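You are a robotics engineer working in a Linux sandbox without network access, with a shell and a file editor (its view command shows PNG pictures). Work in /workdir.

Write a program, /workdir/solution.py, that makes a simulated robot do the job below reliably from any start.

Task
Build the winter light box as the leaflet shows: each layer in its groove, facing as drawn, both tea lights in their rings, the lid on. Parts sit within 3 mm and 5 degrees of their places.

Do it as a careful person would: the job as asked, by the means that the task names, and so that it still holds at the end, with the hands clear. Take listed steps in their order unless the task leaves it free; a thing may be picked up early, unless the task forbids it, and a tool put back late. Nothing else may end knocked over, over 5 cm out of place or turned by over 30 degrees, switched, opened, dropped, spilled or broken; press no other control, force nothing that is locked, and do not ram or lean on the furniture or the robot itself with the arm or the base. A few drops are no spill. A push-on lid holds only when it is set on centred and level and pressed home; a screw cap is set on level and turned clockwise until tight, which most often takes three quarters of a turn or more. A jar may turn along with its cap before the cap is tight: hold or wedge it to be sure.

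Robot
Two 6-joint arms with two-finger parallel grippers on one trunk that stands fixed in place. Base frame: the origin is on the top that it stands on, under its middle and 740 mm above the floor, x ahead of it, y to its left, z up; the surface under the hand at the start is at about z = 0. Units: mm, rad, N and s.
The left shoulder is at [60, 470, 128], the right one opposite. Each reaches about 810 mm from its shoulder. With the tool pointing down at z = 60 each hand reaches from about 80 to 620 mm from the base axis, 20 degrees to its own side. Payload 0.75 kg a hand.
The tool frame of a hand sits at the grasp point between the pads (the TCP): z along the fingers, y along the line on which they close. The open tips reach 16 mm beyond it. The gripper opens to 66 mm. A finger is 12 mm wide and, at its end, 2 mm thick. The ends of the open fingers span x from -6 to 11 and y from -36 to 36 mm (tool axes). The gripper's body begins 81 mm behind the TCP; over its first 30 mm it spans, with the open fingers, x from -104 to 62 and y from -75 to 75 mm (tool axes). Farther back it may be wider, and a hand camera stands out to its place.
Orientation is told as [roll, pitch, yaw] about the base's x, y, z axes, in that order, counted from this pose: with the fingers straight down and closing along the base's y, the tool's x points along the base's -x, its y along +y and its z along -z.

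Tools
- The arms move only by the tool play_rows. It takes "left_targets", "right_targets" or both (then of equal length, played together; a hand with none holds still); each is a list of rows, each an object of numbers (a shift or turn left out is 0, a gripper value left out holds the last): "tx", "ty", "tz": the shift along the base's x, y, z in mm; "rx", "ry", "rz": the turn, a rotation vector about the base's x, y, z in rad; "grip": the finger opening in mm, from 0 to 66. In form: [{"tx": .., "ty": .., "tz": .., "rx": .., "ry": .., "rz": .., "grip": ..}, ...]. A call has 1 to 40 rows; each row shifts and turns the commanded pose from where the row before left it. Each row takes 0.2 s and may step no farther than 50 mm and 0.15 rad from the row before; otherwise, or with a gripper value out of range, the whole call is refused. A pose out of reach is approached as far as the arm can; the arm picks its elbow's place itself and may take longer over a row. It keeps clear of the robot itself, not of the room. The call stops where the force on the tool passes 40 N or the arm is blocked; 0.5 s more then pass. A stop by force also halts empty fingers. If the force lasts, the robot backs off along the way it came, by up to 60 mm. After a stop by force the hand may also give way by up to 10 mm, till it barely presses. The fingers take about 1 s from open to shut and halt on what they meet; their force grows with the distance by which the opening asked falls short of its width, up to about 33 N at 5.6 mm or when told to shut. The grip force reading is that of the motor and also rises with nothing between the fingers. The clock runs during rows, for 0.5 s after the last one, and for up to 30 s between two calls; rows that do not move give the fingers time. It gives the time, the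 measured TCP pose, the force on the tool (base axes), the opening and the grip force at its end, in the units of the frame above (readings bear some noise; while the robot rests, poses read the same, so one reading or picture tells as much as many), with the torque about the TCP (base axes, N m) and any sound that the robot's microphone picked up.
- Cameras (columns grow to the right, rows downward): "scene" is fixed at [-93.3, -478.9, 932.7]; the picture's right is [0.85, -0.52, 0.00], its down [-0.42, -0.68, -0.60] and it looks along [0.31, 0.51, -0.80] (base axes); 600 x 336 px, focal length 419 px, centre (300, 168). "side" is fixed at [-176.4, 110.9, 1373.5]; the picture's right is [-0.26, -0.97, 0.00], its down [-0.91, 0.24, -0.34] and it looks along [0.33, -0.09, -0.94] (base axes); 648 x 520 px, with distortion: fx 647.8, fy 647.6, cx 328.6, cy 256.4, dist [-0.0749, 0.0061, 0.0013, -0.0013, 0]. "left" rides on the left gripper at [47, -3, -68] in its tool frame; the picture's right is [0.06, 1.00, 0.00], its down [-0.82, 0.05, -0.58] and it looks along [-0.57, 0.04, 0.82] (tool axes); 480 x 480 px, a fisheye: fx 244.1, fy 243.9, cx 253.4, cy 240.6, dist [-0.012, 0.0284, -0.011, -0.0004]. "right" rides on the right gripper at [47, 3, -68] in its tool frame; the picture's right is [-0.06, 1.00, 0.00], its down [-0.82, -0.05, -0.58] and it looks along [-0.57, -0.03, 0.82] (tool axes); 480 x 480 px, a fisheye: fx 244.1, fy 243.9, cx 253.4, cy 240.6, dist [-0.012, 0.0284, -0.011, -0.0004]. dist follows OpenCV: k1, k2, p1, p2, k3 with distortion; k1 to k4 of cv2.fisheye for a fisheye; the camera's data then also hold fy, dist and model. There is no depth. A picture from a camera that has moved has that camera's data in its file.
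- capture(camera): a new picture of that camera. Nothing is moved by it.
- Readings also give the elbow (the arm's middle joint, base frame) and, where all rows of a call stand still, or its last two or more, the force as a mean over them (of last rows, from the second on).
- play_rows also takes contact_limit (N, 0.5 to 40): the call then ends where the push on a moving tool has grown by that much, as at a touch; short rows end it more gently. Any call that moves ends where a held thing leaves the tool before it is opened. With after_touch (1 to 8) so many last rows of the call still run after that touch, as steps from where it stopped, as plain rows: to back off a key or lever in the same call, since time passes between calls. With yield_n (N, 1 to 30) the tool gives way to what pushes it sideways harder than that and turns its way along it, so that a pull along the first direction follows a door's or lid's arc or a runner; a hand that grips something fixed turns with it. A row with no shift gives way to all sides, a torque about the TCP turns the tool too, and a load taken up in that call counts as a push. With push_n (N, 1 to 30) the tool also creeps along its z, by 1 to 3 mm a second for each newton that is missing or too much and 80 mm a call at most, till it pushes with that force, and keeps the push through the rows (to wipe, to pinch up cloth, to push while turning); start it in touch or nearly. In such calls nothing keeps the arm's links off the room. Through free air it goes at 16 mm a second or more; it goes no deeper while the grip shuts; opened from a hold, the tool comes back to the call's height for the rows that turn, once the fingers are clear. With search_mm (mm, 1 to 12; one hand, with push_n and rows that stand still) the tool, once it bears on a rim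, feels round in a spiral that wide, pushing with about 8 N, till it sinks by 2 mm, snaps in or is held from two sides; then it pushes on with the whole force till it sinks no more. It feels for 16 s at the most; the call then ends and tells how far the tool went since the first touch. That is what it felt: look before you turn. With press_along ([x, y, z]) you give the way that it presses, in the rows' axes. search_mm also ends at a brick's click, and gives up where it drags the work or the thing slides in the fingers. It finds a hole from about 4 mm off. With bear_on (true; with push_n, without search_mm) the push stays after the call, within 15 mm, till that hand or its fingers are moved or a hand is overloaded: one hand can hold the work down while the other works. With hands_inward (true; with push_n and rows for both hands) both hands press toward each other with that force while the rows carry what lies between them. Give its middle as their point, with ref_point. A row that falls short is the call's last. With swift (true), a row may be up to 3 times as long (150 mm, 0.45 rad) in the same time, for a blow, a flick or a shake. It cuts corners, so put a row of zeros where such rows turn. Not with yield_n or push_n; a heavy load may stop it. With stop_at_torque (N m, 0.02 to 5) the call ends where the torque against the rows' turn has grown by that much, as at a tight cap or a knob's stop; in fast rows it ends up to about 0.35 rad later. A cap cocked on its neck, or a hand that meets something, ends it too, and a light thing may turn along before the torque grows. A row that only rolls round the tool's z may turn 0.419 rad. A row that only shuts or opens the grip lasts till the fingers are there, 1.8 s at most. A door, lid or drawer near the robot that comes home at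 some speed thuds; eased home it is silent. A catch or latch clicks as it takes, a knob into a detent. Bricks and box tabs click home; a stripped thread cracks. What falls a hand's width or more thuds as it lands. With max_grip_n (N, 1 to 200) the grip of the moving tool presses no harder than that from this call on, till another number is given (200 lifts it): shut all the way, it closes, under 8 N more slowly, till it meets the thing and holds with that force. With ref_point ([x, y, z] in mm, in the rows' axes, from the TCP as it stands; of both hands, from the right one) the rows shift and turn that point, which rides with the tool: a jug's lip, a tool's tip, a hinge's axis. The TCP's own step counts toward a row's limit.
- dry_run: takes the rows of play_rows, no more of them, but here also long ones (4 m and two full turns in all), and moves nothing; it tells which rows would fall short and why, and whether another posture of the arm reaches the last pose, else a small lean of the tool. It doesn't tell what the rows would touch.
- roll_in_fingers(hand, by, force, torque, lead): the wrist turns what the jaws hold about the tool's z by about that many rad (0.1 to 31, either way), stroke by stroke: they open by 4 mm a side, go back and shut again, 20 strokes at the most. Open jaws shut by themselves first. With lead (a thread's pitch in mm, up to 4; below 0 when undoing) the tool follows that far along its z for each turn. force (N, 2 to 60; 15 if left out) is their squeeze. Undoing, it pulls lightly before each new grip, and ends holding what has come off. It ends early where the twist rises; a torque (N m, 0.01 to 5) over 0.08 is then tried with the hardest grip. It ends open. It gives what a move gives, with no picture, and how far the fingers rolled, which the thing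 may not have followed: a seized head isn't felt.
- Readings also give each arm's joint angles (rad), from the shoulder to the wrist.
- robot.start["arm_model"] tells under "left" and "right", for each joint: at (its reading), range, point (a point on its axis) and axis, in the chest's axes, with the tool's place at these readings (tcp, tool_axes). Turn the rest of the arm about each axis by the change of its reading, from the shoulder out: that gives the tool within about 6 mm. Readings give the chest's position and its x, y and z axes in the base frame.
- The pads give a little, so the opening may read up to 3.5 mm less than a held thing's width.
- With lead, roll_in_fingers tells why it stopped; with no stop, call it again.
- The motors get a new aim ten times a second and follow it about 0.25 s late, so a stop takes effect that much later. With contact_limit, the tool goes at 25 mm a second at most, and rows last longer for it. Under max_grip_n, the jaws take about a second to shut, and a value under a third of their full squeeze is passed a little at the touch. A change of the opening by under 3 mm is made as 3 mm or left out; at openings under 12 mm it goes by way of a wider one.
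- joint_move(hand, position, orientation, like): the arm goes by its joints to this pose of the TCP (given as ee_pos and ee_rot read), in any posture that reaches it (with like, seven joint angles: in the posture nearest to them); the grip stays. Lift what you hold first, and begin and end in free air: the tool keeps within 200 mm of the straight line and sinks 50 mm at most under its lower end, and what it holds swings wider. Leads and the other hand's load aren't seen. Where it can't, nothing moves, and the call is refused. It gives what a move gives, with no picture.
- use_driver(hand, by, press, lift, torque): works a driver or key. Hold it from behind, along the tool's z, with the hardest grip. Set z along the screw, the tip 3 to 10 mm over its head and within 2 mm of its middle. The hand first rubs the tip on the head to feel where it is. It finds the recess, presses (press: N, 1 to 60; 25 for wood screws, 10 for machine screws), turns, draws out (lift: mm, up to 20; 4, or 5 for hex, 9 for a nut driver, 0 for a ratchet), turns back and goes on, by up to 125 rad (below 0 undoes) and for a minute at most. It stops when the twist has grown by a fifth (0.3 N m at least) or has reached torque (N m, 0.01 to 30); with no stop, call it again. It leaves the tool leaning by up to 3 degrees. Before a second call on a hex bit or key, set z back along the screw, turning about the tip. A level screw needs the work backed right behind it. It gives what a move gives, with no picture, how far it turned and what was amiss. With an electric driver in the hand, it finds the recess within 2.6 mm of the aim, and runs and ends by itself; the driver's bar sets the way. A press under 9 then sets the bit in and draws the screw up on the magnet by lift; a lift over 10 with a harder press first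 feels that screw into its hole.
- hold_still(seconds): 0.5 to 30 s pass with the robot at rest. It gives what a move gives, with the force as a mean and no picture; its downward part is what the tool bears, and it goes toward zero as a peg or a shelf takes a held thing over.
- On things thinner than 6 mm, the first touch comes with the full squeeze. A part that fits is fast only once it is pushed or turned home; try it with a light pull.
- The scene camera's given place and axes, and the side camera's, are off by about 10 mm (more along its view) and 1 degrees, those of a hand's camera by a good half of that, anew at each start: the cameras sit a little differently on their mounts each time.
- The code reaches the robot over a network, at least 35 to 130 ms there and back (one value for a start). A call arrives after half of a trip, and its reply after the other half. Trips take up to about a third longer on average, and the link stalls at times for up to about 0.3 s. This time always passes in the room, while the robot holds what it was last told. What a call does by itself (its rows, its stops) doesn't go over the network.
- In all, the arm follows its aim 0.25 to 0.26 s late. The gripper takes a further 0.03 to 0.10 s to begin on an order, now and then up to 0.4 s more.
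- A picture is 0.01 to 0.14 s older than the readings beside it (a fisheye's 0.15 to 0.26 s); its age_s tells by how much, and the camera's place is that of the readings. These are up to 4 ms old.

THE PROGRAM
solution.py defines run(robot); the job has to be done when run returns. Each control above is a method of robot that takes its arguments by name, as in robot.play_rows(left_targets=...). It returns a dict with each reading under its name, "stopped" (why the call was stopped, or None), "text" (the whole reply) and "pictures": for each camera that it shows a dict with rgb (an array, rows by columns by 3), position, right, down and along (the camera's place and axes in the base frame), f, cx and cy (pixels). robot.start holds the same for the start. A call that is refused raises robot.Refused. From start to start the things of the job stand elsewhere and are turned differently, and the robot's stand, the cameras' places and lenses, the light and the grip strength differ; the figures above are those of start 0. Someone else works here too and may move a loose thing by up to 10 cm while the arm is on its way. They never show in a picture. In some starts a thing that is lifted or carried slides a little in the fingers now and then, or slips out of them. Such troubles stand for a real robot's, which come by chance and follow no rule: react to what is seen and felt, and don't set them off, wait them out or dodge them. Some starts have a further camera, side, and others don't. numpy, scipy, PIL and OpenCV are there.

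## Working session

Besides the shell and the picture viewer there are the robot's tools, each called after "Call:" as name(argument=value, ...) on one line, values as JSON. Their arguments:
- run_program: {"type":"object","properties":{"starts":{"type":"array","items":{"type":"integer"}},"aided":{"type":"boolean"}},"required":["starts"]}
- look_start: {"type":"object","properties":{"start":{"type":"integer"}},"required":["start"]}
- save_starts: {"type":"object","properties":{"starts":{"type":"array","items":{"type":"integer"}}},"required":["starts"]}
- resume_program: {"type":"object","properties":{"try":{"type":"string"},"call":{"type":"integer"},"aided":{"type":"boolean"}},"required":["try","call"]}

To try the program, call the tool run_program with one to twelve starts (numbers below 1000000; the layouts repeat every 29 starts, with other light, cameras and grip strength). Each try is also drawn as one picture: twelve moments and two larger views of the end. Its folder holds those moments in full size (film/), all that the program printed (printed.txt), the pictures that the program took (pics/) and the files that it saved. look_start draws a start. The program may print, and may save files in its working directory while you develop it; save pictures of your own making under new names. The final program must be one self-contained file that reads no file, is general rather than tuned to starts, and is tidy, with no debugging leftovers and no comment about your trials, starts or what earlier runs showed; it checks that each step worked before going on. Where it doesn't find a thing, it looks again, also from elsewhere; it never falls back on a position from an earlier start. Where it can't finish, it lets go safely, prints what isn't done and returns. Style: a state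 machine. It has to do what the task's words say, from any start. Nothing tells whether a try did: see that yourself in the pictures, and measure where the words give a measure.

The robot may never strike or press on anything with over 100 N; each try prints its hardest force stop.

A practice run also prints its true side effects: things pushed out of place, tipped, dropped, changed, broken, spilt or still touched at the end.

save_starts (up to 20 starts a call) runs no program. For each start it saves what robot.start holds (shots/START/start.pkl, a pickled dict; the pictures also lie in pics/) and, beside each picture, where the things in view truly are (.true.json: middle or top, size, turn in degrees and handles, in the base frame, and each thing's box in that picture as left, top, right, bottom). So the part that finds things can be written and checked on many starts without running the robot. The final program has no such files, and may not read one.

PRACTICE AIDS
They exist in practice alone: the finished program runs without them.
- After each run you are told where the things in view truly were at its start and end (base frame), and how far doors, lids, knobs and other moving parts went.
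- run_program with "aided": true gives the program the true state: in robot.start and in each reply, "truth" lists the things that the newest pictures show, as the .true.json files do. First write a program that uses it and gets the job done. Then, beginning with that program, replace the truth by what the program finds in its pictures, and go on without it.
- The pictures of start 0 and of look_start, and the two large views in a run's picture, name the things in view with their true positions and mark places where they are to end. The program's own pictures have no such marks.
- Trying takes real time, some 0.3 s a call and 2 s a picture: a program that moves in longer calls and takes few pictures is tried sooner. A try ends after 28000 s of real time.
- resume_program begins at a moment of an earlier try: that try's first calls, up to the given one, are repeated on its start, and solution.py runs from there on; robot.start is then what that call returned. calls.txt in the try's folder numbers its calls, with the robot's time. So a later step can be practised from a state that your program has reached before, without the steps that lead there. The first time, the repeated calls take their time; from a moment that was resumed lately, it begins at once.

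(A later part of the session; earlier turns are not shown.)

Call:
run_program(starts=[9,25,28,8,10,12,14,15], aided=true)

```text
start 9: the program ran to its end; ended at 752 s after 471 calls; force stops 0; side effects: none; picture: runs/015_start9/film.png
truly, at the start (base frame, mm): red oval layer middle [328.0, -170.0, 52.0], turned -90.0 degrees; white snowman layer middle [228.0, 230.0, 52.0], turned -90.0 degrees; brown cottage layer middle [378.0, 230.0, 52.0], turned -90.0 degrees; green fir layer middle [278.0, -170.0, 52.0], turned -90.0 degrees; teal hill layer middle [278.0, 230.0, 52.0], turned -90.0 degrees; purple mountain layer middle [378.0, -170.0, 52.0], turned -90.0 degrees; blue sky layer middle [328.0, 230.0, 52.0], turned -90.0 degrees; battery tea light middle [104.0, 82.0, 22.0], turned -111.0 degrees; battery tea light middle [167.0, 353.0, 25.0], turned -19.0 degrees; red case lid middle [206.0, -268.0, 24.0], turned -89.0 degrees; grooved case middle [225.0, 30.0, 57.0], turned -90.0 degrees
truly, at the end (base frame, mm): red oval layer middle [151.0, 27.0, 60.0], turned -91.0 degrees; white snowman layer middle [163.0, 26.0, 60.0], turned -91.0 degrees; brown cottage layer middle [176.0, 27.0, 60.0], turned -91.0 degrees; green fir layer middle [190.0, 26.0, 60.0], turned -91.0 degrees; teal hill layer middle [203.0, 26.0, 60.0], turned -92.0 degrees; purple mountain layer middle [216.0, 25.0, 60.0], turned -91.0 degrees; blue sky layer middle [229.0, 25.0, 60.0], turned -91.0 degrees; battery tea light middle [274.0, -11.0, 33.0], turned 112.0 degrees; battery tea light middle [276.0, 57.0, 33.0], turned 73.0 degrees; red case lid middle [189.0, 25.0, 115.0], turned -91.0 degrees; grooved case middle [221.0, 25.0,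 57.0], turned -91.0 degrees; beige project board middle [268.0, 30.0, 11.0], turned -90.0 degrees; light box leaflet middle [536.0, 30.0, 133.0], turned -90.0 degrees
[296] Setback in INSERT: the brown layer has snagged
[312] Setback in INSERT: the brown layer has snagged
[471] The light box is built.
[471] cpu 119 t 752

start 25: the program ran to its end; ended at 741 s after 473 calls; force stops 0; side effects: none; picture: runs/015_start25/film.png
truly, at the start (base frame, mm): red oval layer middle [328.0, -220.0, 52.0], turned -90.0 degrees; white snowman layer middle [228.0, 180.0, 52.0], turned -90.0 degrees; brown cottage layer middle [378.0, 180.0, 52.0], turned -90.0 degrees; green fir layer middle [278.0, -220.0, 52.0], turned -90.0 degrees; teal hill layer middle [278.0, 180.0, 52.0], turned -90.0 degrees; purple mountain layer middle [378.0, -220.0, 52.0], turned -90.0 degrees; blue sky layer middle [328.0, 180.0, 52.0], turned -90.0 degrees; battery tea light middle [142.0, 318.0, 23.0], turned 67.0 degrees; battery tea light middle [130.0, 137.0, 25.0], turned -134.0 degrees; red case lid middle [132.0, -306.0, 22.0], turned -46.0 degrees; grooved case middle [225.0, -20.0, 57.0], turned -90.0 degrees; beige project board middle [268.0, -20.0, 11.0], turned -90.0 degrees; light box leaflet middle [536.0, -20.0, 133.0], turned -90.0 degrees
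truly, at the end (base frame, mm): red oval layer middle [153.0, -26.0, 60.0], turned -89.0 degrees; white snowman layer middle [166.0, -26.0, 60.0], turned -89.0 degrees; brown cottage layer middle [180.0, -26.0, 60.0], turned -89.0 degrees; green fir layer middle [192.0, -26.0, 60.0], turned -89.0 degrees; teal hill layer middle [205.0, -26.0, 60.0], turned -89.0 degrees; purple mountain layer middle [218.0, -26.0, 60.0], turned -89.0 degrees; blue sky layer middle [231.0, -25.0, 60.0], turned -89.0 degrees; battery tea light middle [278.0, -57.0, 33.0], turned -111.0 degrees; battery tea light middle [278.0, 9.0, 33.0], turned -119.0 degrees; red case lid middle [193.0, -25.0, 115.0], turned 91.0 degrees; grooved case middle [224.0, -25.0, 57.0], turned -89.0 degrees; beige project board middle [268.0, -20.0, 11.0], turned -90.0 degrees
[473] The light box is built.
[473] cpu 121 t 741

start 28: the program ran to its end; ended at 737 s after 473 calls; force stops 0; side effects: none; picture: runs/015_start28/film.png
truly, at the start (base frame, mm): red oval layer middle [428.0, -170.0, 52.0], turned -90.0 degrees; white snowman layer middle [328.0, 230.0, 52.0], turned -90.0 degrees; brown cottage layer middle [478.0, 230.0, 52.0], turned -90.0 degrees; green fir layer middle [378.0, -170.0, 52.0], turned -90.0 degrees; teal hill layer middle [378.0, 230.0, 52.0], turned -90.0 degrees; purple mountain layer middle [478.0, -170.0, 52.0], turned -90.0 degrees; blue sky layer middle [428.0, 230.0, 52.0], turned -90.0 degrees; battery tea light middle [283.0, 342.0, 25.0], turned -29.0 degrees; battery tea light middle [206.0, 124.0, 22.0], turned 97.0 degrees; red case lid middle [252.0, -247.0, 23.0], turned 91.0 degrees; grooved case middle [325.0, 30.0,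 57.0], turned -90.0 degrees; beige project board middle [368.0, 30.0, 11.0], turned -90.0 degrees; light box leaflet middle [635.0, 47.0, 133.0], turned -90.0 degrees
truly, at the end (base frame, mm): red oval layer middle [253.0, 24.0, 60.0], turned -90.0 degrees; white snowman layer middle [265.0, 24.0, 60.0], turned -90.0 degrees; brown cottage layer middle [278.0, 25.0, 60.0], turned -90.0 degrees; green fir layer middle [292.0, 24.0, 60.0], turned -90.0 degrees; teal hill layer middle [304.0, 25.0, 60.0], turned -90.0 degrees; purple mountain layer middle [318.0, 24.0, 60.0], turned -90.0 degrees; blue sky layer middle [331.0, 24.0, 60.0], turned -90.0 degrees; battery tea light middle [378.0, 59.0, 33.0], turned -73.0 degrees; battery tea light middle [377.0, -9.0, 33.0], turned 67.0 degrees; red case lid middle [291.0, 24.0, 115.0], turned 90.0 degrees; grooved case middle [323.0, 24.0, 57.0], turned -90.0 degrees; beige project board middle [368.0, 30.0, 11.0], turned -90.0 degrees
[473] The light box is built.
[473] cpu 119 t 737

start 8: the program ran to its end; ended at 822 s after 526 calls; force stops 0; side effects: none; picture: runs/015_start8/film.png
truly, at the start (base frame, mm): red oval layer middle [378.0, -270.0, 52.0], turned -90.0 degrees; white snowman layer middle [278.0, 130.0, 52.0], turned -90.0 degrees; brown cottage layer middle [428.0, 130.0, 52.0], turned -90.0 degrees; green fir layer middle [328.0, -270.0, 52.0], turned -90.0 degrees; teal hill layer middle [328.0, 130.0, 52.0], turned -90.0 degrees; purple mountain layer middle [428.0, -270.0, 52.0], turned -90.0 degrees; blue sky layer middle [378.0, 130.0, 52.0], turned -90.0 degrees; battery tea light middle [215.0, 61.0, 25.0], turned -26.0 degrees; battery tea light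 middle [340.0, 244.0, 25.0], turned 121.0 degrees; red case lid middle [229.0, -328.0, 24.0], turned -106.0 degrees; grooved case middle [275.0, -70.0, 57.0], turned -90.0 degrees; beige project board middle [318.0, -70.0, 11.0], turned -90.0 degrees; light box leaflet middle [586.0, -70.0, 133.0], turned -90.0 degrees
truly, at the end (base frame, mm): red oval layer middle [202.0, -70.0, 60.0], turned -88.0 degrees; white snowman layer middle [214.0, -70.0, 60.0], turned -88.0 degrees; brown cottage layer middle [227.0, -70.0, 60.0], turned -88.0 degrees; green fir layer middle [240.0, -69.0, 60.0], turned -88.0 degrees; teal hill layer middle [254.0, -69.0, 60.0], turned -88.0 degrees; purple mountain layer middle [266.0, -68.0, 60.0], turned -88.0 degrees; blue sky layer middle [279.0, -68.0, 60.0], turned -88.0 degrees; battery tea light middle [327.0, -100.0, 33.0], turned -68.0 degrees; battery tea light middle [325.0, -32.0, 33.0], turned 64.0 degrees; red case lid middle [241.0, -69.0, 115.0], turned -88.0 degrees; grooved case middle [272.0, -68.0, 57.0], turned -88.0 degrees; beige project board middle [318.0, -70.0, 11.0], turned -90.0 degrees
[526] The light box is built.
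[526] cpu 136 t 821

start 10: the program ran to its end; ended at 748 s after 450 calls; force stops 0; side effects: none; picture: runs/015_start10/film.png
truly, at the start (base frame, mm): red oval layer middle [328.0, -220.0, 52.0], turned -90.0 degrees; white snowman layer middle [228.0, 180.0, 52.0], turned -90.0 degrees; brown cottage layer middle [378.0, 180.0, 52.0], turned -90.0 degrees; green fir layer middle [278.0, -220.0, 52.0], turned -90.0 degrees; teal hill layer middle [278.0, 180.0, 52.0], turned -90.0 degrees; purple mountain layer middle [378.0, -220.0, 52.0], turned -90.0 degrees; blue sky layer middle [328.0, 180.0, 52.0], turned -90.0 degrees; battery tea light middle [185.0, 300.0, 25.0], turned -52.0 degrees; battery tea light middle [123.0, 169.0, 25.0], turned 16.0 degrees; red case lid middle [142.0, -220.0, 24.0], turned -56.0 degrees; grooved case middle [225.0, -20.0, 57.0], turned -90.0 degrees; beige project board middle [268.0, -20.0, 11.0], turned -90.0 degrees; light box leaflet middle [536.0, -20.0, 133.0], turned -90.0 degrees
truly, at the end (base frame, mm): red oval layer middle [147.0, -20.0, 60.0], turned -90.0 degrees; white snowman layer middle [160.0, -19.0, 60.0], turned -90.0 degrees; brown cottage layer middle [173.0, -19.0, 60.0], turned -90.0 degrees; green fir layer middle [186.0, -20.0, 60.0], turned -90.0 degrees; teal hill layer middle [199.0, -19.0, 60.0], turned -91.0 degrees; purple mountain layer middle [212.0, -19.0, 60.0], turned -90.0 degrees; blue sky layer middle [225.0, -19.0, 60.0], turned -90.0 degrees; battery tea light middle [272.0, 14.0, 33.0], turned -68.0 degrees; battery tea light middle [271.0, -55.0, 33.0], turned -13.0 degrees; red case lid middle [185.0, -20.0, 115.0], turned -90.0 degrees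; grooved case middle [218.0, -20.0, 57.0], turned -90.0 degrees; beige project board middle [268.0, -20.0, 11.0], turned -90.0 degrees
[450] The light box is built.
[450] cpu 116 t 748

start 12: the program ran to its end; ended at 786 s after 530 calls; force stops 0; side effects: none; picture: runs/015_start12/film.png
truly, at the start (base frame, mm): red oval layer middle [278.0, -170.0, 52.0], turned -90.0 degrees; white snowman layer middle [178.0, 230.0, 52.0], turned -90.0 degrees; brown cottage layer middle [328.0, 230.0, 52.0], turned -90.0 degrees; green fir layer middle [228.0, -170.0, 52.0], turned -90.0 degrees; teal hill layer middle [228.0, 230.0, 52.0], turned -90.0 degrees; purple mountain layer middle [328.0, -170.0, 52.0], turned -90.0 degrees; blue sky layer middle [278.0, 230.0, 52.0], turned -90.0 degrees; battery tea light middle [82.0, 215.0, 25.0], turned 167.0 degrees; battery tea light middle [61.0, 142.0, 23.0], turned 56.0 degrees; red case lid middle [88.0, -231.0, 24.0], turned -136.0 degrees; light box leaflet middle [486.0, 30.0, 133.0], turned -90.0 degrees; beige project board middle [218.0, 30.0, 11.0], turned -90.0 degrees; grooved case middle [175.0, 30.0, 57.0], turned -90.0 degrees
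truly, at the end (base frame, mm): red oval layer middle [103.0, 36.0, 60.0], turned -88.0 degrees; white snowman layer middle [116.0, 36.0, 60.0], turned -88.0 degrees; brown cottage layer middle [129.0, 38.0, 60.0], turned -88.0 degrees; green fir layer middle [142.0, 37.0, 60.0], turned -88.0 degrees; teal hill layer middle [155.0, 38.0, 60.0], turned -88.0 degrees; purple mountain layer middle [167.0, 38.0, 60.0], turned -88.0 degrees; blue sky layer middle [180.0, 39.0, 60.0], turned -88.0 degrees; battery tea light middle [227.0, 74.0, 33.0], turned -177.0 degrees; battery tea light middle [228.0, 6.0, 33.0], turned 100.0 degrees; red case lid middle [142.0, 38.0, 115.0], turned -88.0 degrees; grooved case middle [173.0, 38.0, 57.0], turned -88.0 degrees; beige project board middle [218.0, 30.0, 11.0], turned -90.0 degrees; light box leaflet middle [486.0, 30.0, 133.0], turned -90.0 degrees
[489] Setback in INSERT: the lid has snagged
[530] The light box is built.
[530] cpu 130 t 786

start 14: the program ran to its end; ended at 769 s after 491 calls; force stops 0; side effects: none; picture: runs/015_start14/film.png
truly, at the start (base frame, mm): red oval layer middle [328.0, -220.0, 52.0], turned -90.0 degrees; white snowman layer middle [228.0, 180.0, 52.0], turned -90.0 degrees; brown cottage layer middle [378.0, 180.0, 52.0], turned -90.0 degrees; green fir layer middle [278.0, -220.0, 52.0], turned -90.0 degrees; teal hill layer middle [278.0, 180.0, 52.0], turned -90.0 degrees; purple mountain layer middle [378.0, -220.0, 52.0], turned -90.0 degrees; blue sky layer middle [328.0, 180.0, 52.0], turned -90.0 degrees; battery tea light middle [129.0, 213.0, 25.0], turned 142.0 degrees; battery tea light middle [124.0, 110.0, 25.0], turned 124.0 degrees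; red case lid middle [140.0, -263.0, 24.0], turned 18.0 degrees; grooved case middle [225.0, -20.0, 57.0], turned -90.0 degrees; beige project board middle [268.0, -20.0, 11.0], turned -90.0 degrees; light box leaflet middle [536.0, -20.0, 133.0], turned -90.0 degrees
truly, at the end (base frame, mm): red oval layer middle [155.0, -18.0, 60.0], turned -90.0 degrees; white snowman layer middle [168.0, -18.0, 60.0], turned -90.0 degrees; brown cottage layer middle [181.0, -18.0, 60.0], turned -90.0 degrees; green fir layer middle [194.0, -17.0, 60.0], turned -90.0 degrees; teal hill layer middle [207.0, -18.0, 60.0], turned -90.0 degrees; purple mountain layer middle [220.0, -17.0, 60.0], turned -90.0 degrees; blue sky layer middle [233.0, -17.0, 60.0], turned -90.0 degrees; battery tea light middle [279.0, 16.0, 33.0], turned 158.0 degrees; battery tea light middle [280.0, -52.0, 33.0], turned 95.0 degrees; red case lid middle [195.0, -17.0, 115.0], turned 90.0 degrees; grooved case middle [226.0, -18.0, 57.0], turned -90.0 degrees; beige project board middle [268.0, -20.0, 11.0], turned -90.0 degrees
[46] Setback in INSERT: the left tea light has snagged
[491] The light box is built.
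[491] cpu 126 t 768

start 15: the program ran to its end; ended at 767 s after 458 calls; force stops 0; side effects: none; picture: runs/015_start15/film.png
truly, at the start (base frame, mm): red oval layer middle [278.0, -220.0, 52.0], turned -90.0 degrees; white snowman layer middle [178.0, 180.0, 52.0], turned -90.0 degrees; brown cottage layer middle [328.0, 180.0, 52.0], turned -90.0 degrees; green fir layer middle [228.0, -220.0, 52.0], turned -90.0 degrees; teal hill layer middle [228.0, 180.0, 52.0], turned -90.0 degrees; purple mountain layer middle [328.0, -220.0, 52.0], turned -90.0 degrees; blue sky layer middle [278.0, 180.0, 52.0], turned -90.0 degrees; battery tea light middle [218.0, 283.0, 25.0], turned 178.0 degrees; battery tea light middle [380.0, 262.0, 22.0], turned -91.0 degrees; red case lid middle [105.0, -269.0, 24.0], turned -116.0 degrees; grooved case middle [175.0, -20.0, 57.0], turned -90.0 degrees; beige project board middle [218.0, -20.0, 11.0], turned -90.0 degrees; light box leaflet middle [486.0, -20.0, 133.0], turned -90.0 degrees
truly, at the end (base frame, mm): red oval layer middle [104.0, -20.0, 60.0], turned -89.0 degrees; white snowman layer middle [117.0, -19.0, 60.0], turned -89.0 degrees; brown cottage layer middle [130.0, -19.0, 60.0], turned -89.0 degrees; green fir layer middle [143.0, -19.0, 60.0], turned -89.0 degrees; teal hill layer middle [156.0, -19.0, 60.0], turned -89.0 degrees; purple mountain layer middle [168.0, -19.0, 60.0], turned -89.0 degrees; blue sky layer middle [182.0, -18.0, 60.0], turned -89.0 degrees; battery tea light middle [228.0, 18.0, 33.0], turned 89.0 degrees; battery tea light middle [230.0, -51.0, 33.0], turned -89.0 degrees; red case lid middle [143.0, -18.0, 115.0], turned -89.0 degrees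; grooved case middle [175.0, -18.0, 57.0], turned -89.0 degrees; beige project board middle [218.0, -20.0, 11.0], turned -90.0 degrees; light box leaflet middle [486.0, -20.0, 133.0], turned -90.0 degrees
[55] Setback in APPROACH: the right tea light is not where it was
[458] The light box is built.
[458] cpu 122 t 767
```

```bash
cd /workdir && ls runs/015_start9 && cat summ2.py | head -30; for s in 9 12 14 15; do echo "--- $s"; grep -n -B7 -A3 "Setback" runs/015_start$s/detail.txt | cut -c1-190; done
```

```text
calls.txt
detail.txt
film
film.png
log.pkl
pics
printed.txt
solution.py
import json,glob,os,pickle
import numpy as np
def truth(s):
    T={}
    for c in ['side','scene','left','right']:
        f=f'shots/{s}/pics/000_{c}.true.json'
        if os.path.exists(f):
            for t in json.load(open(f))['things']:
                T[(t['name'],tuple(t['centre']))]=t
    return list(T.values())
if __name__=='__main__':
  for s in range(0,40):
    T=truth(s)
    st=pickle.load(open(f'shots/{s}/start.pkl','rb'))
    c=[t for t in T if 'blue' in t['name']][0]
    c0=np.array(c['centre'][:2])-[103,200]
    def rel(t): return tuple(int(v) for v in np.array(t['centre'][:2])-c0)
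    if s>=16: print(s,'case',c0,c['yaw'],'L',[(rel(t),t['tilt']) for t in T if 'tea l' in t['name']],'lid',[(rel(t),t['yaw'],t['tilt']) for t in T if 'lid' in t['name']], 'leaf',[(rel(t),t['yaw']) for t in T if 'leaf' in t['name']],'scene',np.round(st['pictures']['scene']['position']),'side',np.round(st['pictures']['side']['position']))
    L=sorted([(t['name'].split()[0],rel(t),int(t['yaw'])) for t in T if 'layer' in t['name']])
    if s==0: L0=L
    elif L!=L0: print('   DIFF',L)
--- 9
177-   look#290 | l 0.6,0.1 k0.98/140 c0.87/353 p0.90/99 | r 0.2,0.0 k0.98/133 c0.83/226 p0.88/144 | c -0.9 -2.9 -0.1 dp 0.1 0.1 0.2 -0.1 -0.0 0.1
178-      stage z 100.8 miss [-0.1  1.  -0.1] [-0.5  1.  -0.4] [-0.2  0.9 -0.2] OK
179-== insert brown layer call 290 t=486.1 open [2.0, 66.0]
180-   look#293 | l 0.4,0.1 k0.97/131 c0.85/341 p0.92/96 | r 0.2,0.1 k0.99/134 c0.81/219 p0.89/147 | c -1.0 -2.7 -0.1 dp -0.0 1.2 -0.3 0.4 0.2 0.1
181-      stage z 91.8 miss [0.4 0.9 1. ] [0.7 0.9 0.5] [0.6 0.7 0.8] OK
182-   look#296 | l 0.2,0.1 k0.98/126 c0.88/335 p0.94/96 | r 0.2,0.0 k0.98/133 c0.83/215 p0.93/139 | c -1.0 -2.9 -0.1 dp -0.3 -0.0 0.2 -0.2 0.5 0.1
183-      stage z 81.2 miss [ 0.4 -0.5  3.3] [ 0.8 -0.5  5. ] [0.8 0.4 4.2] 
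184:Setback in INSERT: the brown layer has snagged
185-== recover brown layer call 296 t=491.3 open [2.0, 66.0]
186-== align brown layer call 297 t=493.6 open [2.0, 66.0]
187-   look#300 | l 0.7,0.2 k0.97/144 c0.89/346 p0.91/98 | r 0.1,0.1 k0.97/133 c0.80/230 p0.84/149 | c -0.8 -2.8 -0.3 dp -0.0 -1.5 0.0 -0.3 0.1 0.0
--
191-== insert brown layer call 303 t=497.2 open [2.0, 66.0]
192-   look#306 | l 0.5,0.0 k0.99/129 c0.87/337 p0.81/99 | r 0.3,0.1 k0.97/134 c0.82/222 p0.87/143 | c -0.9 -2.7 -0.3 dp 0.2 1.1 0.2 0.7 -0.3 -0.1
193-      stage z 91.8 miss [-0.6  1.9  0.7] [-1.2  1.9 -0.9] [-1.4  1.1 -0.1] 
194-   look#309 | l 0.4,0.1 k0.98/132 c0.89/346 p0.87/98 | r 0.1,0.0 k0.96/135 c0.81/221 p0.89/141 | c -1.0 -2.7 -0.3 dp 0.2 -0.0 0.0 0.0 -0.1 0.1
195-      stage z 91.8 miss [-0.7  1.1 -0.7] [-0.6  1.1 -1.3] [-0.3  0.8 -1. ] OK
196-   look#312 | l 0.7,0.1 k0.98/126 c0.89/341 p0.90/99 | r 0.4,0.0 k0.96/136 c0.82/210 p0.83/137 | c -0.7 -4.2 -0.2 dp -0.2 -0.2 -0.2 -0.3 0.4 0.2
197-      stage z 81.2 miss [ 0.2 -1.   2.6] [ 0.7 -0.9  5.1] [1.1 0.3 3.9] 
198:Setback in INSERT: the brown layer has snagged
199-== recover brown layer call 312 t=504.1 open [2.0, 66.0]
200-== align brown layer call 313 t=506.3 open [2.0, 66.0]
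201-   look#316 | l 0.6,0.0 k0.97/142 c0.86/344 p0.93/97 | r 0.2,0.1 k0.96/137 c0.81/226 p0.87/149 | c -0.6 -4.5 -0.2 dp -0.0 -1.0 -0.2 -0.4 0.1 0.0
--- 12
294-      stage z 11.9 miss [ 0.2  1.7 -2.3] [ 0.2  1.  -1.7] [ 1.1  1.7 -1.9] [ 1.1  1.  -1.3] 
295-   look#483 | r 0.7,0.1 k0.98/159 c0.70/54 p0.94/132 | l 0.1,0.0 k1.00/58 c0.82/113 p0.90/229 | c -3.7 1.8 1.4 dp -0.1 -0.1 0.0 -0.0 0.0 0.0
296-      stage z 11.9 miss [ 0.6  0.8 -2.1] [ 0.6  0.5 -1.8] [ 1.1  0.8 -1.5] [ 1.1  0.5 -1.2] OK
297-   look#486 | r 0.9,0.1 k0.97/147 c0.74/70 p0.95/134 | l 0.4,0.1 k0.91/96 c0.82/100 p0.91/240 | c -3.1 3.7 1.5 dp -0.2 -0.1 0.0 0.1 0.1 0.0
298-      stage z 4.0 miss [1.2 1.7 0.3] [1.2 1.5 0. ] [1.5 1.7 0.6] [1.5 1.5 0.4] OK
299-   look#489 | r 1.8,0.1 k0.97/151 c0.76/72 p0.93/134 | l 0.4,0.1 k0.92/109 c0.81/100 p0.85/239 | c -2.7 4.6 1.6 dp -0.2 -0.2 0.0 0.1 -0.0 -0.0
300-      stage z -0.5 miss [-0.9 -0.5  3.6] [-0.9 -0.7  3.8] [-0.6 -0.5  3.7] [-0.6 -0.7  3.9] 
301:Setback in INSERT: the lid has snagged
302-== recover lid call 489 t=727.5 open [65.9, 20.3]
303-== align lid call 490 t=730.1 open [65.9, 20.3]
304-   look#493 | r 1.0,0.1 k0.99/164 c0.71/59 p0.93/134 | l 0.5,0.1 k0.98/57 c0.85/184 p0.91/223 | c -2.7 4.7 1.7 dp -0.1 -0.1 -0.1 -0.2 0.0 -0.1
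--- 14
25-   look#40 | l 0.6,0.1 k0.97/73 c0.80/130 p0.88/95 | r 0.5,0.1 k0.85/115 c0.82/348 p0.87/61 | c 0.1 0.2 0.0 dp 0.0 -0.0 -0.0 -0.0 0.2 -0.0
26-      stage z 7.5 miss [ 1.8  1.2 -2.4] 
27-   look#43 | l 2.2,0.5 k0.99/72 c0.80/137 p0.86/100 | r 0.3,0.1 k0.82/114 c0.79/360 p0.81/68 | c 0.2 0.2 0.0 dp 0.1 0.3 0.4 0.4 0.2 -0.0
28-      stage z 7.5 miss [-0.   0.4  0.8] OK
29-== insert left tea light call 43 t=72.2 open [36.2, 66.0]
30-   look#46 | l 1.6,0.3 k0.97/72 c0.81/136 p0.87/98 | r 0.3,0.0 k0.81/115 c0.78/359 p0.79/66 | c 0.2 0.3 -0.0 dp 0.0 -0.2 -0.2 -0.8 0.1 0.0
31-      stage z 0.3 miss [-0.5 -1.7  4.5] 
32:Setback in INSERT: the left tea light has snagged
33-== recover left tea light call 46 t=74.7 open [36.2, 66.0]
34-== align left tea light call 47 t=77.0 open [36.2, 66.0]
35-   look#50 | l 0.4,0.1 k0.97/72 c0.80/142 p0.88/95 | r 0.5,0.1 k0.83/112 c0.80/361 p0.81/67 | c 0.3 0.2 0.0 dp 0.1 -0.1 -0.1 -0.2 0.2 0.1
--- 15
30-== release left tea light call 43 t=74.3 open [36.3, 65.7]
31-== check left tea light call 46 t=80.5 open [47.2, 65.7]
32-   look#48 | l 0.9,0.0 k0.83/64 c0.74/337 p0.96/105 | r 0.7,0.0 k0.72/83 c0.88/382 p0.74/65 | c -0.2 0.6 0.5 dp -0.7 -0.1 0.2 -0.9 0.0 -0.0
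33-   SITS left tea light True [ -0.3   0.8   0.2  -0.7   0.7 -90. ]
34-== approach right tea light call 48 t=80.5 open [47.2, 65.7]
35-   look#55 | l 1.0,0.4 k0.95/41 c0.00/0 p0.39/72 | c -0.2 0.6 0.5 dp -47.0 -37.0 30.0 21.2 -18.9 0.0
36-   find right tea light [423.1 267.3   5.3]
37:Setback in APPROACH: the right tea light is not where it was
38-== recover right tea light call 55 t=107.4 open [54.3, 65.7]
39-== approach right tea light call 56 t=110.1 open [54.3, 65.7]
40-   look#60 | l 2.2,0.3 k0.65/86 c0.00/0 p0.95/110 | c -0.2 0.6 0.5 dp 0.1 1.0 -4.6 -2.8 7.6 0.0
```

View /workdir/runs/015_start9/film.png

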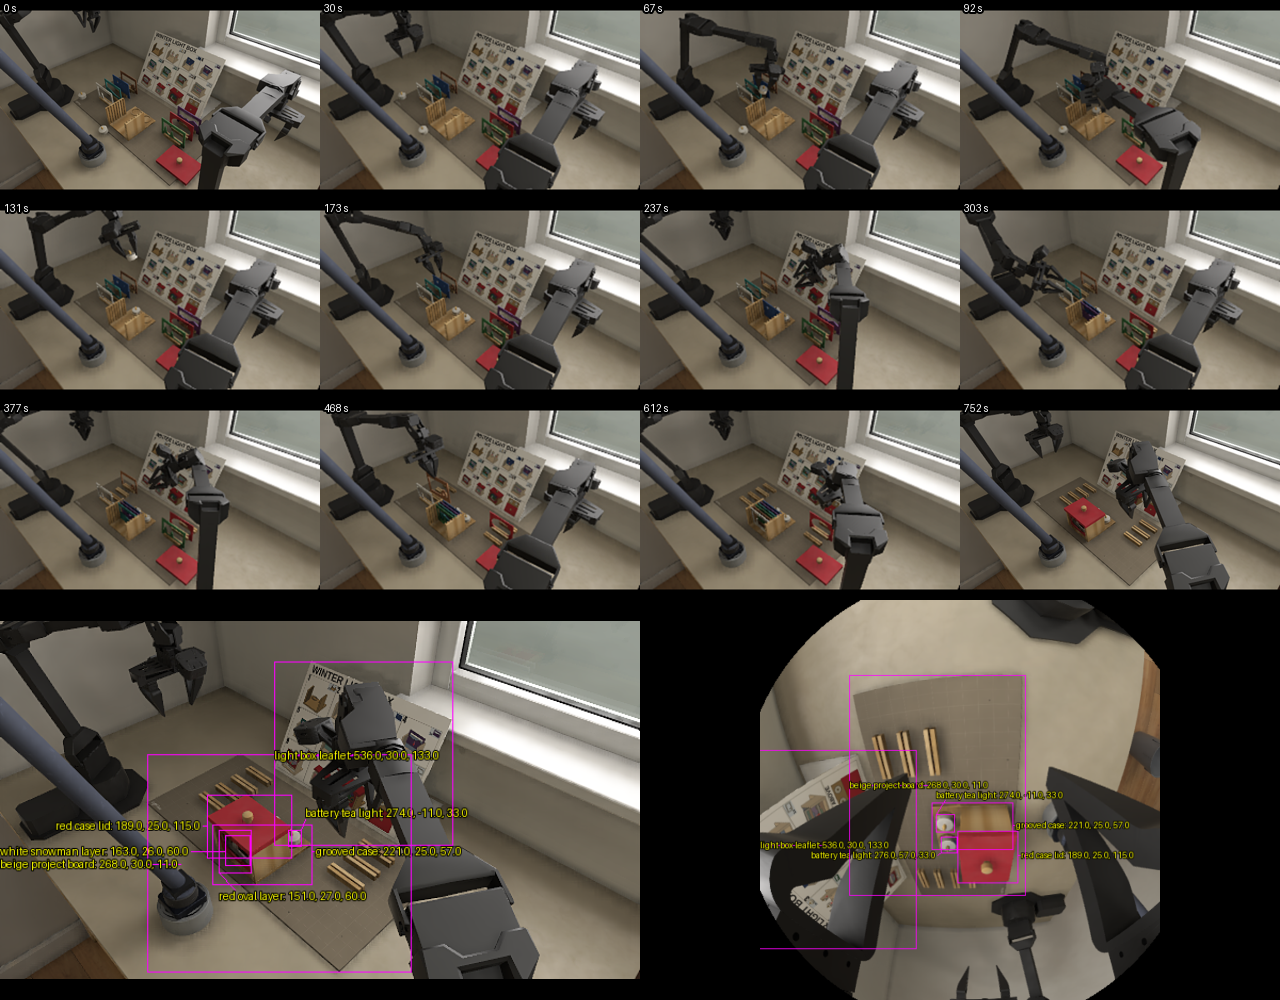

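Call:
run_program(starts=[45,46,47,48,49,51,52,53,55,56], aided=true)

```text
start 45: the program ran to its end; ended at 369 s after 242 calls; force stops 0; side effects: none; picture: runs/016_start45/film.png
truly, at the start (base frame, mm): red oval layer middle [328.0, -170.0, 52.0], turned -90.0 degrees; white snowman layer middle [228.0, 230.0, 52.0], turned -90.0 degrees; brown cottage layer middle [378.0, 230.0, 52.0], turned -90.0 degrees; green fir layer middle [278.0, -170.0, 52.0], turned -90.0 degrees; teal hill layer middle [278.0, 230.0, 52.0], turned -90.0 degrees; purple mountain layer middle [378.0, -170.0, 52.0], turned -90.0 degrees; blue sky layer middle [328.0, 230.0, 52.0], turned -90.0 degrees; battery tea light middle [187.0, 232.0, 25.0], turned 125.0 degrees; battery tea light middle [204.0, 337.0, 25.0], turned 120.0 degrees; red case lid middle [182.0, -237.0, 24.0], turned -117.0 degrees
truly, at the end (base frame, mm): red oval layer middle [328.0, -170.0, 52.0], turned -90.0 degrees; white snowman layer middle [228.0, 230.0, 52.0], turned -90.0 degrees; brown cottage layer middle [378.0, 230.0, 52.0], turned -90.0 degrees; green fir layer middle [278.0, -170.0, 52.0], turned -90.0 degrees; teal hill layer middle [278.0, 230.0, 52.0], turned -90.0 degrees; purple mountain layer middle [378.0, -170.0, 52.0], turned -90.0 degrees; blue sky layer middle [328.0, 230.0, 52.0], turned -90.0 degrees; battery tea light middle [187.0, 232.0, 25.0], turned 125.0 degrees; battery tea light middle [204.0, 337.0, 25.0], turned 120.0 degrees; red case lid middle [182.0, -237.0, 24.0], turned -117.0 degrees
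[12] Setback in SURVEY: the kit is not found
[24] Setback in SURVEY: the kit is not found
[36] Setback in SURVEY: the kit is not found
[48] Setback in SURVEY: the kit is not found
[60] Setback in SURVEY: the kit is not found
[72] Setback in SURVEY: the kit is not found
[84] Setback in SURVEY: the kit is not found
[96] Setback in SURVEY: the kit is not found
[108] Setback in SURVEY: the kit is not found
[120] Setback in SURVEY: the kit is not found
[132] Setback in SURVEY: the kit is not found
[144] Setback in SURVEY: the kit is not found
[156] Setback in SURVEY: the kit is not found
[168] Setback in SURVEY: the kit is not found
[180] Setback in SURVEY: the kit is not found
[192] Setback in SURVEY: the kit is not found
[204] Setback in SURVEY: the kit is not found
[216] Setback in SURVEY: the kit is not found
[228] Setback in SURVEY: the kit is not found
[240] Setback in SURVEY: the kit is not found
[242] Not done: left tea light, right tea light, blue layer, purple layer, teal layer, green layer, brown layer, white layer, red layer, lid
[242] cpu 41 t 369

start 46: the program ran to its end; ended at 768 s after 462 calls; force stops 0; side effects: none; picture: runs/016_start46/film.png
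truly, at the start (base frame, mm): red oval layer middle [328.0, -220.0, 52.0], turned -90.0 degrees; white snowman layer middle [228.0, 180.0, 52.0], turned -90.0 degrees; brown cottage layer middle [378.0, 180.0, 52.0], turned -90.0 degrees; green fir layer middle [278.0, -220.0, 52.0], turned -90.0 degrees; teal hill layer middle [278.0, 180.0, 52.0], turned -90.0 degrees; purple mountain layer middle [378.0, -220.0, 52.0], turned -90.0 degrees; blue sky layer middle [328.0, 180.0, 52.0], turned -90.0 degrees; battery tea light middle [274.0, 294.0, 25.0], turned 179.0 degrees; battery tea light middle [110.0, 168.0, 23.0], turned 101.0 degrees; red case lid middle [144.0, -216.0, 24.0], turned -66.0 degrees; light box leaflet middle [536.0, -20.0, 133.0], turned -90.0 degrees; grooved case middle [225.0, -20.0, 57.0], turned -90.0 degrees; beige project board middle [268.0, -20.0, 11.0], turned -90.0 degrees
truly, at the end (base frame, mm): red oval layer middle [149.0, -23.0, 60.0], turned -90.0 degrees; white snowman layer middle [163.0, -23.0, 60.0], turned -90.0 degrees; brown cottage layer middle [175.0, -23.0, 60.0], turned -90.0 degrees; green fir layer middle [188.0, -23.0, 60.0], turned -90.0 degrees; teal hill layer middle [201.0, -23.0, 60.0], turned -90.0 degrees; purple mountain layer middle [215.0, -23.0, 60.0], turned -90.0 degrees; blue sky layer middle [228.0, -23.0, 60.0], turned -90.0 degrees; battery tea light middle [275.0, 11.0, 33.0], turned -166.0 degrees; battery tea light middle [275.0, -57.0, 33.0], turned 102.0 degrees; red case lid middle [188.0, -24.0, 115.0], turned -90.0 degrees; grooved case middle [220.0, -23.0, 57.0], turned -90.0 degrees; beige project board middle [268.0, -20.0, 11.0], turned -90.0 degrees
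[40] Setback in INSERT: the left tea light has snagged
[462] The light box is built.
[462] cpu 128 t 767

start 47: the program ran to its end; ended at 814 s after 478 calls; force stops 0; side effects: none; picture: runs/016_start47/film.png
truly, at the start (base frame, mm): red oval layer middle [378.0, -270.0, 52.0], turned -90.0 degrees; white snowman layer middle [278.0, 130.0, 52.0], turned -90.0 degrees; brown cottage layer middle [428.0, 130.0, 52.0], turned -90.0 degrees; green fir layer middle [328.0, -270.0, 52.0], turned -90.0 degrees; teal hill layer middle [328.0, 130.0, 52.0], turned -90.0 degrees; purple mountain layer middle [428.0, -270.0, 52.0], turned -90.0 degrees; blue sky layer middle [378.0, 130.0, 52.0], turned -90.0 degrees; battery tea light middle [344.0, 234.0, 25.0], turned -71.0 degrees; battery tea light middle [214.0, 132.0, 25.0], turned 66.0 degrees; red case lid middle [213.0, -336.0, 24.0], turned 40.0 degrees; grooved case middle [275.0, -70.0, 57.0], turned -90.0 degrees; beige project board middle [318.0, -70.0, 11.0], turned -90.0 degrees; light box leaflet middle [586.0, -70.0, 133.0], turned -90.0 degrees
truly, at the end (base frame, mm): red oval layer middle [200.0, -69.0, 60.0], turned -89.0 degrees; white snowman layer middle [214.0, -70.0, 60.0], turned -90.0 degrees; brown cottage layer middle [227.0, -70.0, 60.0], turned -89.0 degrees; green fir layer middle [239.0, -69.0, 60.0], turned -89.0 degrees; teal hill layer middle [252.0, -69.0, 60.0], turned -89.0 degrees; purple mountain layer middle [265.0, -68.0, 60.0], turned -89.0 degrees; blue sky layer middle [278.0, -68.0, 60.0], turned -89.0 degrees; battery tea light middle [325.0, -33.0, 33.0], turned -117.0 degrees; battery tea light middle [325.0, -101.0,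 33.0], turned -173.0 degrees; red case lid middle [240.0, -68.0, 115.0], turned 91.0 degrees; grooved case middle [271.0, -68.0, 57.0], turned -89.0 degrees; beige project board middle [318.0, -70.0, 11.0], turned -90.0 degrees
[478] The light box is built.
[478] cpu 134 t 814

start 48: the program ran to its end; ended at 749 s after 489 calls; force stops 0; side effects: none; picture: runs/016_start48/film.png
truly, at the start (base frame, mm): red oval layer middle [378.0, -170.0, 52.0], turned -90.0 degrees; white snowman layer middle [278.0, 230.0, 52.0], turned -90.0 degrees; brown cottage layer middle [428.0, 230.0, 52.0], turned -90.0 degrees; green fir layer middle [328.0, -170.0, 52.0], turned -90.0 degrees; teal hill layer middle [328.0, 230.0, 52.0], turned -90.0 degrees; purple mountain layer middle [428.0, -170.0, 52.0], turned -90.0 degrees; blue sky layer middle [378.0, 230.0, 52.0], turned -90.0 degrees; battery tea light middle [217.0, 314.0, 25.0], turned 100.0 degrees; battery tea light middle [174.0, 186.0, 25.0], turned -64.0 degrees; red case lid middle [169.0, -154.0, 24.0], turned -34.0 degrees; grooved case middle [275.0, 30.0, 57.0], turned -90.0 degrees; beige project board middle [318.0, 30.0, 11.0], turned -90.0 degrees; light box leaflet middle [586.0, 30.0, 133.0], turned -90.0 degrees
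truly, at the end (base frame, mm): red oval layer middle [199.0, 13.0, 60.0], turned -88.0 degrees; white snowman layer middle [212.0, 14.0, 60.0], turned -88.0 degrees; brown cottage layer middle [225.0, 14.0, 60.0], turned -89.0 degrees; green fir layer middle [238.0, 14.0, 60.0], turned -89.0 degrees; teal hill layer middle [250.0, 14.0, 60.0], turned -89.0 degrees; purple mountain layer middle [264.0, 15.0, 60.0], turned -89.0 degrees; blue sky layer middle [277.0, 15.0, 60.0], turned -89.0 degrees; battery tea light middle [324.0, 51.0, 33.0], turned 72.0 degrees; battery tea light middle [325.0, -17.0, 33.0], turned -2.0 degrees; red case lid middle [237.0, 14.0, 115.0], turned -89.0 degrees; grooved case middle [270.0, 15.0, 57.0], turned -89.0 degrees; beige project board middle [318.0, 30.0, 11.0], turned -90.0 degrees
[38] Setback in INSERT: the left tea light has snagged
[306] Setback in INSERT: the brown layer has snagged
[489] The light box is built.
[489] cpu 138 t 749

start 49: the program ran to its end; ended at 793 s after 498 calls; force stops 0; side effects: none; picture: runs/016_start49/film.png
truly, at the start (base frame, mm): red oval layer middle [328.0, -220.0, 52.0], turned -90.0 degrees; white snowman layer middle [228.0, 180.0, 52.0], turned -90.0 degrees; brown cottage layer middle [378.0, 180.0, 52.0], turned -90.0 degrees; green fir layer middle [278.0, -220.0, 52.0], turned -90.0 degrees; teal hill layer middle [278.0, 180.0, 52.0], turned -90.0 degrees; purple mountain layer middle [378.0, -220.0, 52.0], turned -90.0 degrees; blue sky layer middle [328.0, 180.0, 52.0], turned -90.0 degrees; battery tea light middle [119.0, 249.0, 25.0], turned 38.0 degrees; battery tea light middle [155.0, 90.0, 25.0], turned -21.0 degrees; red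 case lid middle [168.0, -241.0, 24.0], turned -104.0 degrees; grooved case middle [225.0, -20.0, 57.0], turned -90.0 degrees; light box leaflet middle [536.0, -20.0, 133.0], turned -90.0 degrees; beige project board middle [268.0, -20.0, 11.0], turned -90.0 degrees
truly, at the end (base frame, mm): red oval layer middle [151.0, -29.0, 60.0], turned -88.0 degrees; white snowman layer middle [164.0, -28.0, 60.0], turned -88.0 degrees; brown cottage layer middle [177.0, -28.0, 60.0], turned -88.0 degrees; green fir layer middle [190.0, -27.0, 60.0], turned -88.0 degrees; teal hill layer middle [203.0, -27.0, 60.0], turned -88.0 degrees; purple mountain layer middle [216.0, -27.0, 60.0], turned -88.0 degrees; blue sky layer middle [229.0, -26.0, 60.0], turned -88.0 degrees; battery tea light middle [274.0, 9.0, 33.0], turned 39.0 degrees; battery tea light middle [276.0, -59.0, 33.0], turned -50.0 degrees; red case lid middle [190.0, -27.0, 115.0], turned -88.0 degrees; grooved case middle [222.0, -26.0, 57.0], turned -88.0 degrees; beige project board middle [268.0, -20.0, 11.0], turned -90.0 degrees; light box leaflet middle [536.0, -20.0, 133.0], turned -90.0 degrees
[170] Setback in INSERT: the purple layer has snagged
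[498] The light box is built.
[498] cpu 131 t 792

start 51: the program ran to its end; ended at 782 s after 476 calls; force stops 0; side effects: none; picture: runs/016_start51/film.png
truly, at the start (base frame, mm): red oval layer middle [328.0, -220.0, 52.0], turned -90.0 degrees; white snowman layer middle [228.0, 180.0, 52.0], turned -90.0 degrees; brown cottage layer middle [378.0, 180.0, 52.0], turned -90.0 degrees; green fir layer middle [278.0, -220.0, 52.0], turned -90.0 degrees; teal hill layer middle [278.0, 180.0, 52.0], turned -90.0 degrees; purple mountain layer middle [378.0, -220.0, 52.0], turned -90.0 degrees; blue sky layer middle [328.0, 180.0, 52.0], turned -90.0 degrees; battery tea light middle [186.0, 252.0, 25.0], turned 78.0 degrees; battery tea light middle [189.0, 163.0, 25.0], turned 16.0 degrees; red case lid middle [128.0, -272.0, 24.0], turned -86.0 degrees; grooved case middle [225.0, -20.0, 57.0], turned -90.0 degrees; beige project board middle [268.0, -20.0, 11.0], turned -90.0 degrees; light box leaflet middle [533.0, -30.0, 133.0], turned -91.0 degrees
truly, at the end (base frame, mm): red oval layer middle [147.0, -26.0, 60.0], turned -90.0 degrees; white snowman layer middle [160.0, -26.0, 60.0], turned -90.0 degrees; brown cottage layer middle [174.0, -26.0, 60.0], turned -90.0 degrees; green fir layer middle [186.0, -26.0, 60.0], turned -90.0 degrees; teal hill layer middle [200.0, -27.0, 60.0], turned -90.0 degrees; purple mountain layer middle [212.0, -26.0, 60.0], turned -90.0 degrees; blue sky layer middle [225.0, -26.0, 60.0], turned -90.0 degrees; battery tea light middle [273.0, 9.0, 33.0], turned 32.0 degrees; battery tea light middle [272.0, -59.0, 33.0], turned -90.0 degrees; red case lid middle [186.0, -26.0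, 115.0], turned -90.0 degrees; grooved case middle [218.0, -26.0, 57.0], turned -90.0 degrees; beige project board middle [268.0, -20.0, 11.0], turned -90.0 degrees; light box leaflet middle [533.0, -30.0, 133.0], turned -91.0 degrees
[476] The light box is built.
[476] cpu 129 t 781

start 52: the program ran to its end; ended at 764 s after 515 calls; force stops 0; side effects: none; picture: runs/016_start52/film.png
truly, at the start (base frame, mm): red oval layer middle [428.0, -220.0, 52.0], turned -90.0 degrees; white snowman layer middle [328.0, 180.0, 52.0], turned -90.0 degrees; brown cottage layer middle [478.0, 180.0, 52.0], turned -90.0 degrees; green fir layer middle [378.0, -220.0, 52.0], turned -90.0 degrees; teal hill layer middle [378.0, 180.0, 52.0], turned -90.0 degrees; purple mountain layer middle [478.0, -220.0, 52.0], turned -90.0 degrees; blue sky layer middle [428.0, 180.0, 52.0], turned -90.0 degrees; battery tea light middle [228.0, 240.0, 25.0], turned 103.0 degrees; battery tea light middle [245.0, 96.0, 25.0], turned 93.0 degrees; red case lid middle [284.0, -315.0, 24.0], turned -114.0 degrees; grooved case middle [325.0, -20.0, 57.0], turned -90.0 degrees; beige project board middle [368.0, -20.0, 11.0], turned -90.0 degrees; light box leaflet middle [632.0, -24.0, 133.0], turned -90.0 degrees
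truly, at the end (base frame, mm): red oval layer middle [252.0, -16.0, 60.0], turned -89.0 degrees; white snowman layer middle [265.0, -17.0, 60.0], turned -89.0 degrees; brown cottage layer middle [277.0, -17.0, 60.0], turned -89.0 degrees; green fir layer middle [290.0, -17.0, 60.0], turned -89.0 degrees; teal hill layer middle [303.0, -17.0, 60.0], turned -89.0 degrees; purple mountain layer middle [316.0, -16.0, 60.0], turned -89.0 degrees; blue sky layer middle [329.0, -16.0, 60.0], turned -89.0 degrees; battery tea light middle [376.0, 18.0, 33.0], turned 89.0 degrees; battery tea light middle [378.0, -49.0, 33.0], turned 65.0 degrees; red case lid middle [291.0, -16.0, 115.0], turned -89.0 degrees; grooved case middle [323.0, -16.0, 57.0], turned -89.0 degrees; beige project board middle [368.0, -20.0, 11.0], turned -90.0 degrees
[82] Setback in INSERT: the right tea light has snagged
[515] The light box is built.
[515] cpu 140 t 764

start 53: the program ran to its end; ended at 818 s after 492 calls; force stops 0; side effects: none; picture: runs/016_start53/film.png
truly, at the start (base frame, mm): red oval layer middle [328.0, -220.0, 52.0], turned -90.0 degrees; white snowman layer middle [228.0, 180.0, 52.0], turned -90.0 degrees; brown cottage layer middle [378.0, 180.0, 52.0], turned -90.0 degrees; green fir layer middle [278.0, -220.0, 52.0], turned -90.0 degrees; teal hill layer middle [278.0, 180.0, 52.0], turned -90.0 degrees; purple mountain layer middle [378.0, -220.0, 52.0], turned -90.0 degrees; blue sky layer middle [328.0, 180.0, 52.0], turned -90.0 degrees; battery tea light middle [284.0, 287.0, 25.0], turned 5.0 degrees; battery tea light middle [187.0, 105.0, 25.0], turned 178.0 degrees; red case lid middle [109.0, -251.0, 24.0], turned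 -39.0 degrees; light box leaflet middle [532.0, -19.0, 133.0], turned -90.0 degrees; beige project board middle [268.0, -20.0, 11.0], turned -90.0 degrees; grooved case middle [225.0, -20.0, 57.0], turned -90.0 degrees
truly, at the end (base frame, mm): red oval layer middle [147.0, -30.0, 60.0], turned -88.0 degrees; white snowman layer middle [159.0, -29.0, 60.0], turned -88.0 degrees; brown cottage layer middle [173.0, -30.0, 60.0], turned -88.0 degrees; green fir layer middle [186.0, -28.0, 60.0], turned -88.0 degrees; teal hill layer middle [199.0, -29.0, 60.0], turned -88.0 degrees; purple mountain layer middle [212.0, -28.0, 60.0], turned -88.0 degrees; blue sky layer middle [225.0, -28.0, 60.0], turned -88.0 degrees; battery tea light middle [270.0, 7.0, 33.0], turned 22.0 degrees; battery tea light middle [272.0, -60.0, 33.0], turned 134.0 degrees; red case lid middle [185.0, -30.0, 115.0], turned -88.0 degrees; grooved case middle [218.0, -28.0, 57.0], turned -88.0 degrees; beige project board middle [268.0, -20.0, 11.0], turned -90.0 degrees; light box leaflet middle [532.0, -19.0, 133.0], turned -90.0 degrees
[492] The light box is built.
[492] cpu 134 t 818

start 55: the program ran to its end; ended at 833 s after 522 calls; force stops 0; side effects: none; picture: runs/016_start55/film.png
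truly, at the start (base frame, mm): red oval layer middle [378.0, -270.0, 52.0], turned -90.0 degrees; white snowman layer middle [278.0, 130.0, 52.0], turned -90.0 degrees; brown cottage layer middle [428.0, 130.0, 52.0], turned -90.0 degrees; green fir layer middle [328.0, -270.0, 52.0], turned -90.0 degrees; teal hill layer middle [328.0, 130.0, 52.0], turned -90.0 degrees; purple mountain layer middle [428.0, -270.0, 52.0], turned -90.0 degrees; blue sky layer middle [378.0, 130.0, 52.0], turned -90.0 degrees; battery tea light middle [179.0, 93.0, 25.0], turned -117.0 degrees; battery tea light middle [292.0, 240.0, 25.0], turned 73.0 degrees; red case lid middle [200.0, -285.0, 24.0], turned -102.0 degrees; grooved case middle [275.0, -70.0, 57.0], turned -90.0 degrees; beige project board middle [318.0, -70.0, 11.0], turned -90.0 degrees; light box leaflet middle [586.0, -70.0, 133.0], turned -90.0 degrees
truly, at the end (base frame, mm): red oval layer middle [204.0, -63.0, 60.0], turned -90.0 degrees; white snowman layer middle [217.0, -65.0, 60.0], turned -90.0 degrees; brown cottage layer middle [230.0, -65.0, 60.0], turned -90.0 degrees; green fir layer middle [243.0, -65.0, 60.0], turned -90.0 degrees; teal hill layer middle [255.0, -64.0, 60.0], turned -90.0 degrees; purple mountain layer middle [268.0, -64.0, 60.0], turned -90.0 degrees; blue sky layer middle [281.0, -64.0, 60.0], turned -90.0 degrees; battery tea light middle [329.0, -99.0, 33.0], turned -11.0 degrees; battery tea light middle [330.0, -31.0, 33.0], turned 44.0 degrees; red case lid middle [243.0, -64.0, 115.0], turned -90.0 degrees; grooved case middle [275.0, -65.0, 57.0], turned -90.0 degrees; beige project board middle [318.0, -70.0, 11.0], turned -90.0 degrees
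[479] Setback in INSERT: the lid has snagged
[522] The light box is built.
[522] cpu 148 t 832

start 56: the program ran to its end; ended at 813 s after 499 calls; force stops 0; side effects: none; picture: runs/016_start56/film.png
truly, at the start (base frame, mm): red oval layer middle [428.0, -220.0, 52.0], turned -90.0 degrees; white snowman layer middle [328.0, 180.0, 52.0], turned -90.0 degrees; brown cottage layer middle [478.0, 180.0, 52.0], turned -90.0 degrees; green fir layer middle [378.0, -220.0, 52.0], turned -90.0 degrees; teal hill layer middle [378.0, 180.0, 52.0], turned -90.0 degrees; purple mountain layer middle [478.0, -220.0, 52.0], turned -90.0 degrees; blue sky layer middle [428.0, 180.0, 52.0], turned -90.0 degrees; battery tea light middle [263.0, 308.0, 25.0], turned 72.0 degrees; battery tea light middle [211.0, 149.0, 23.0], turned -100.0 degrees; red case lid middle [290.0, -304.0, 24.0], turned 101.0 degrees; grooved case middle [325.0, -20.0, 57.0], turned -90.0 degrees; beige project board middle [368.0, -20.0, 11.0], turned -90.0 degrees; light box leaflet middle [636.0, -20.0, 133.0], turned -90.0 degrees
truly, at the end (base frame, mm): red oval layer middle [248.0, -22.0, 60.0], turned -89.0 degrees; white snowman layer middle [261.0, -22.0, 60.0], turned -89.0 degrees; brown cottage layer middle [274.0, -21.0, 60.0], turned -89.0 degrees; green fir layer middle [287.0, -22.0, 60.0], turned -89.0 degrees; teal hill layer middle [300.0, -21.0, 60.0], turned -89.0 degrees; purple mountain layer middle [314.0, -21.0, 60.0], turned -89.0 degrees; blue sky layer middle [326.0, -22.0, 60.0], turned -89.0 degrees; battery tea light middle [373.0, 14.0, 33.0], turned -108.0 degrees; battery tea light middle [374.0, -54.0, 33.0], turned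 -100.0 degrees; red case lid middle [286.0, -22.0, 115.0], turned 91.0 degrees; grooved case middle [319.0, -21.0, 57.0], turned -89.0 degrees; beige project board middle [368.0, -20.0, 11.0], turned -90.0 degrees
[25] Setback in CARRY: the left arm cannot reach there
[25] Setback in CARRY: the left arm cannot reach there
[25] Setback in CARRY: the left arm cannot reach there
[25] Setback in CARRY: the left arm cannot reach there
[25] Setback in CARRY: the left arm cannot reach there
[25] Setback in CARRY: the left arm cannot reach there
[76] Setback in INSERT: the left tea light has snagged
[499] The light box is built.
[499] cpu 147 t 813
```

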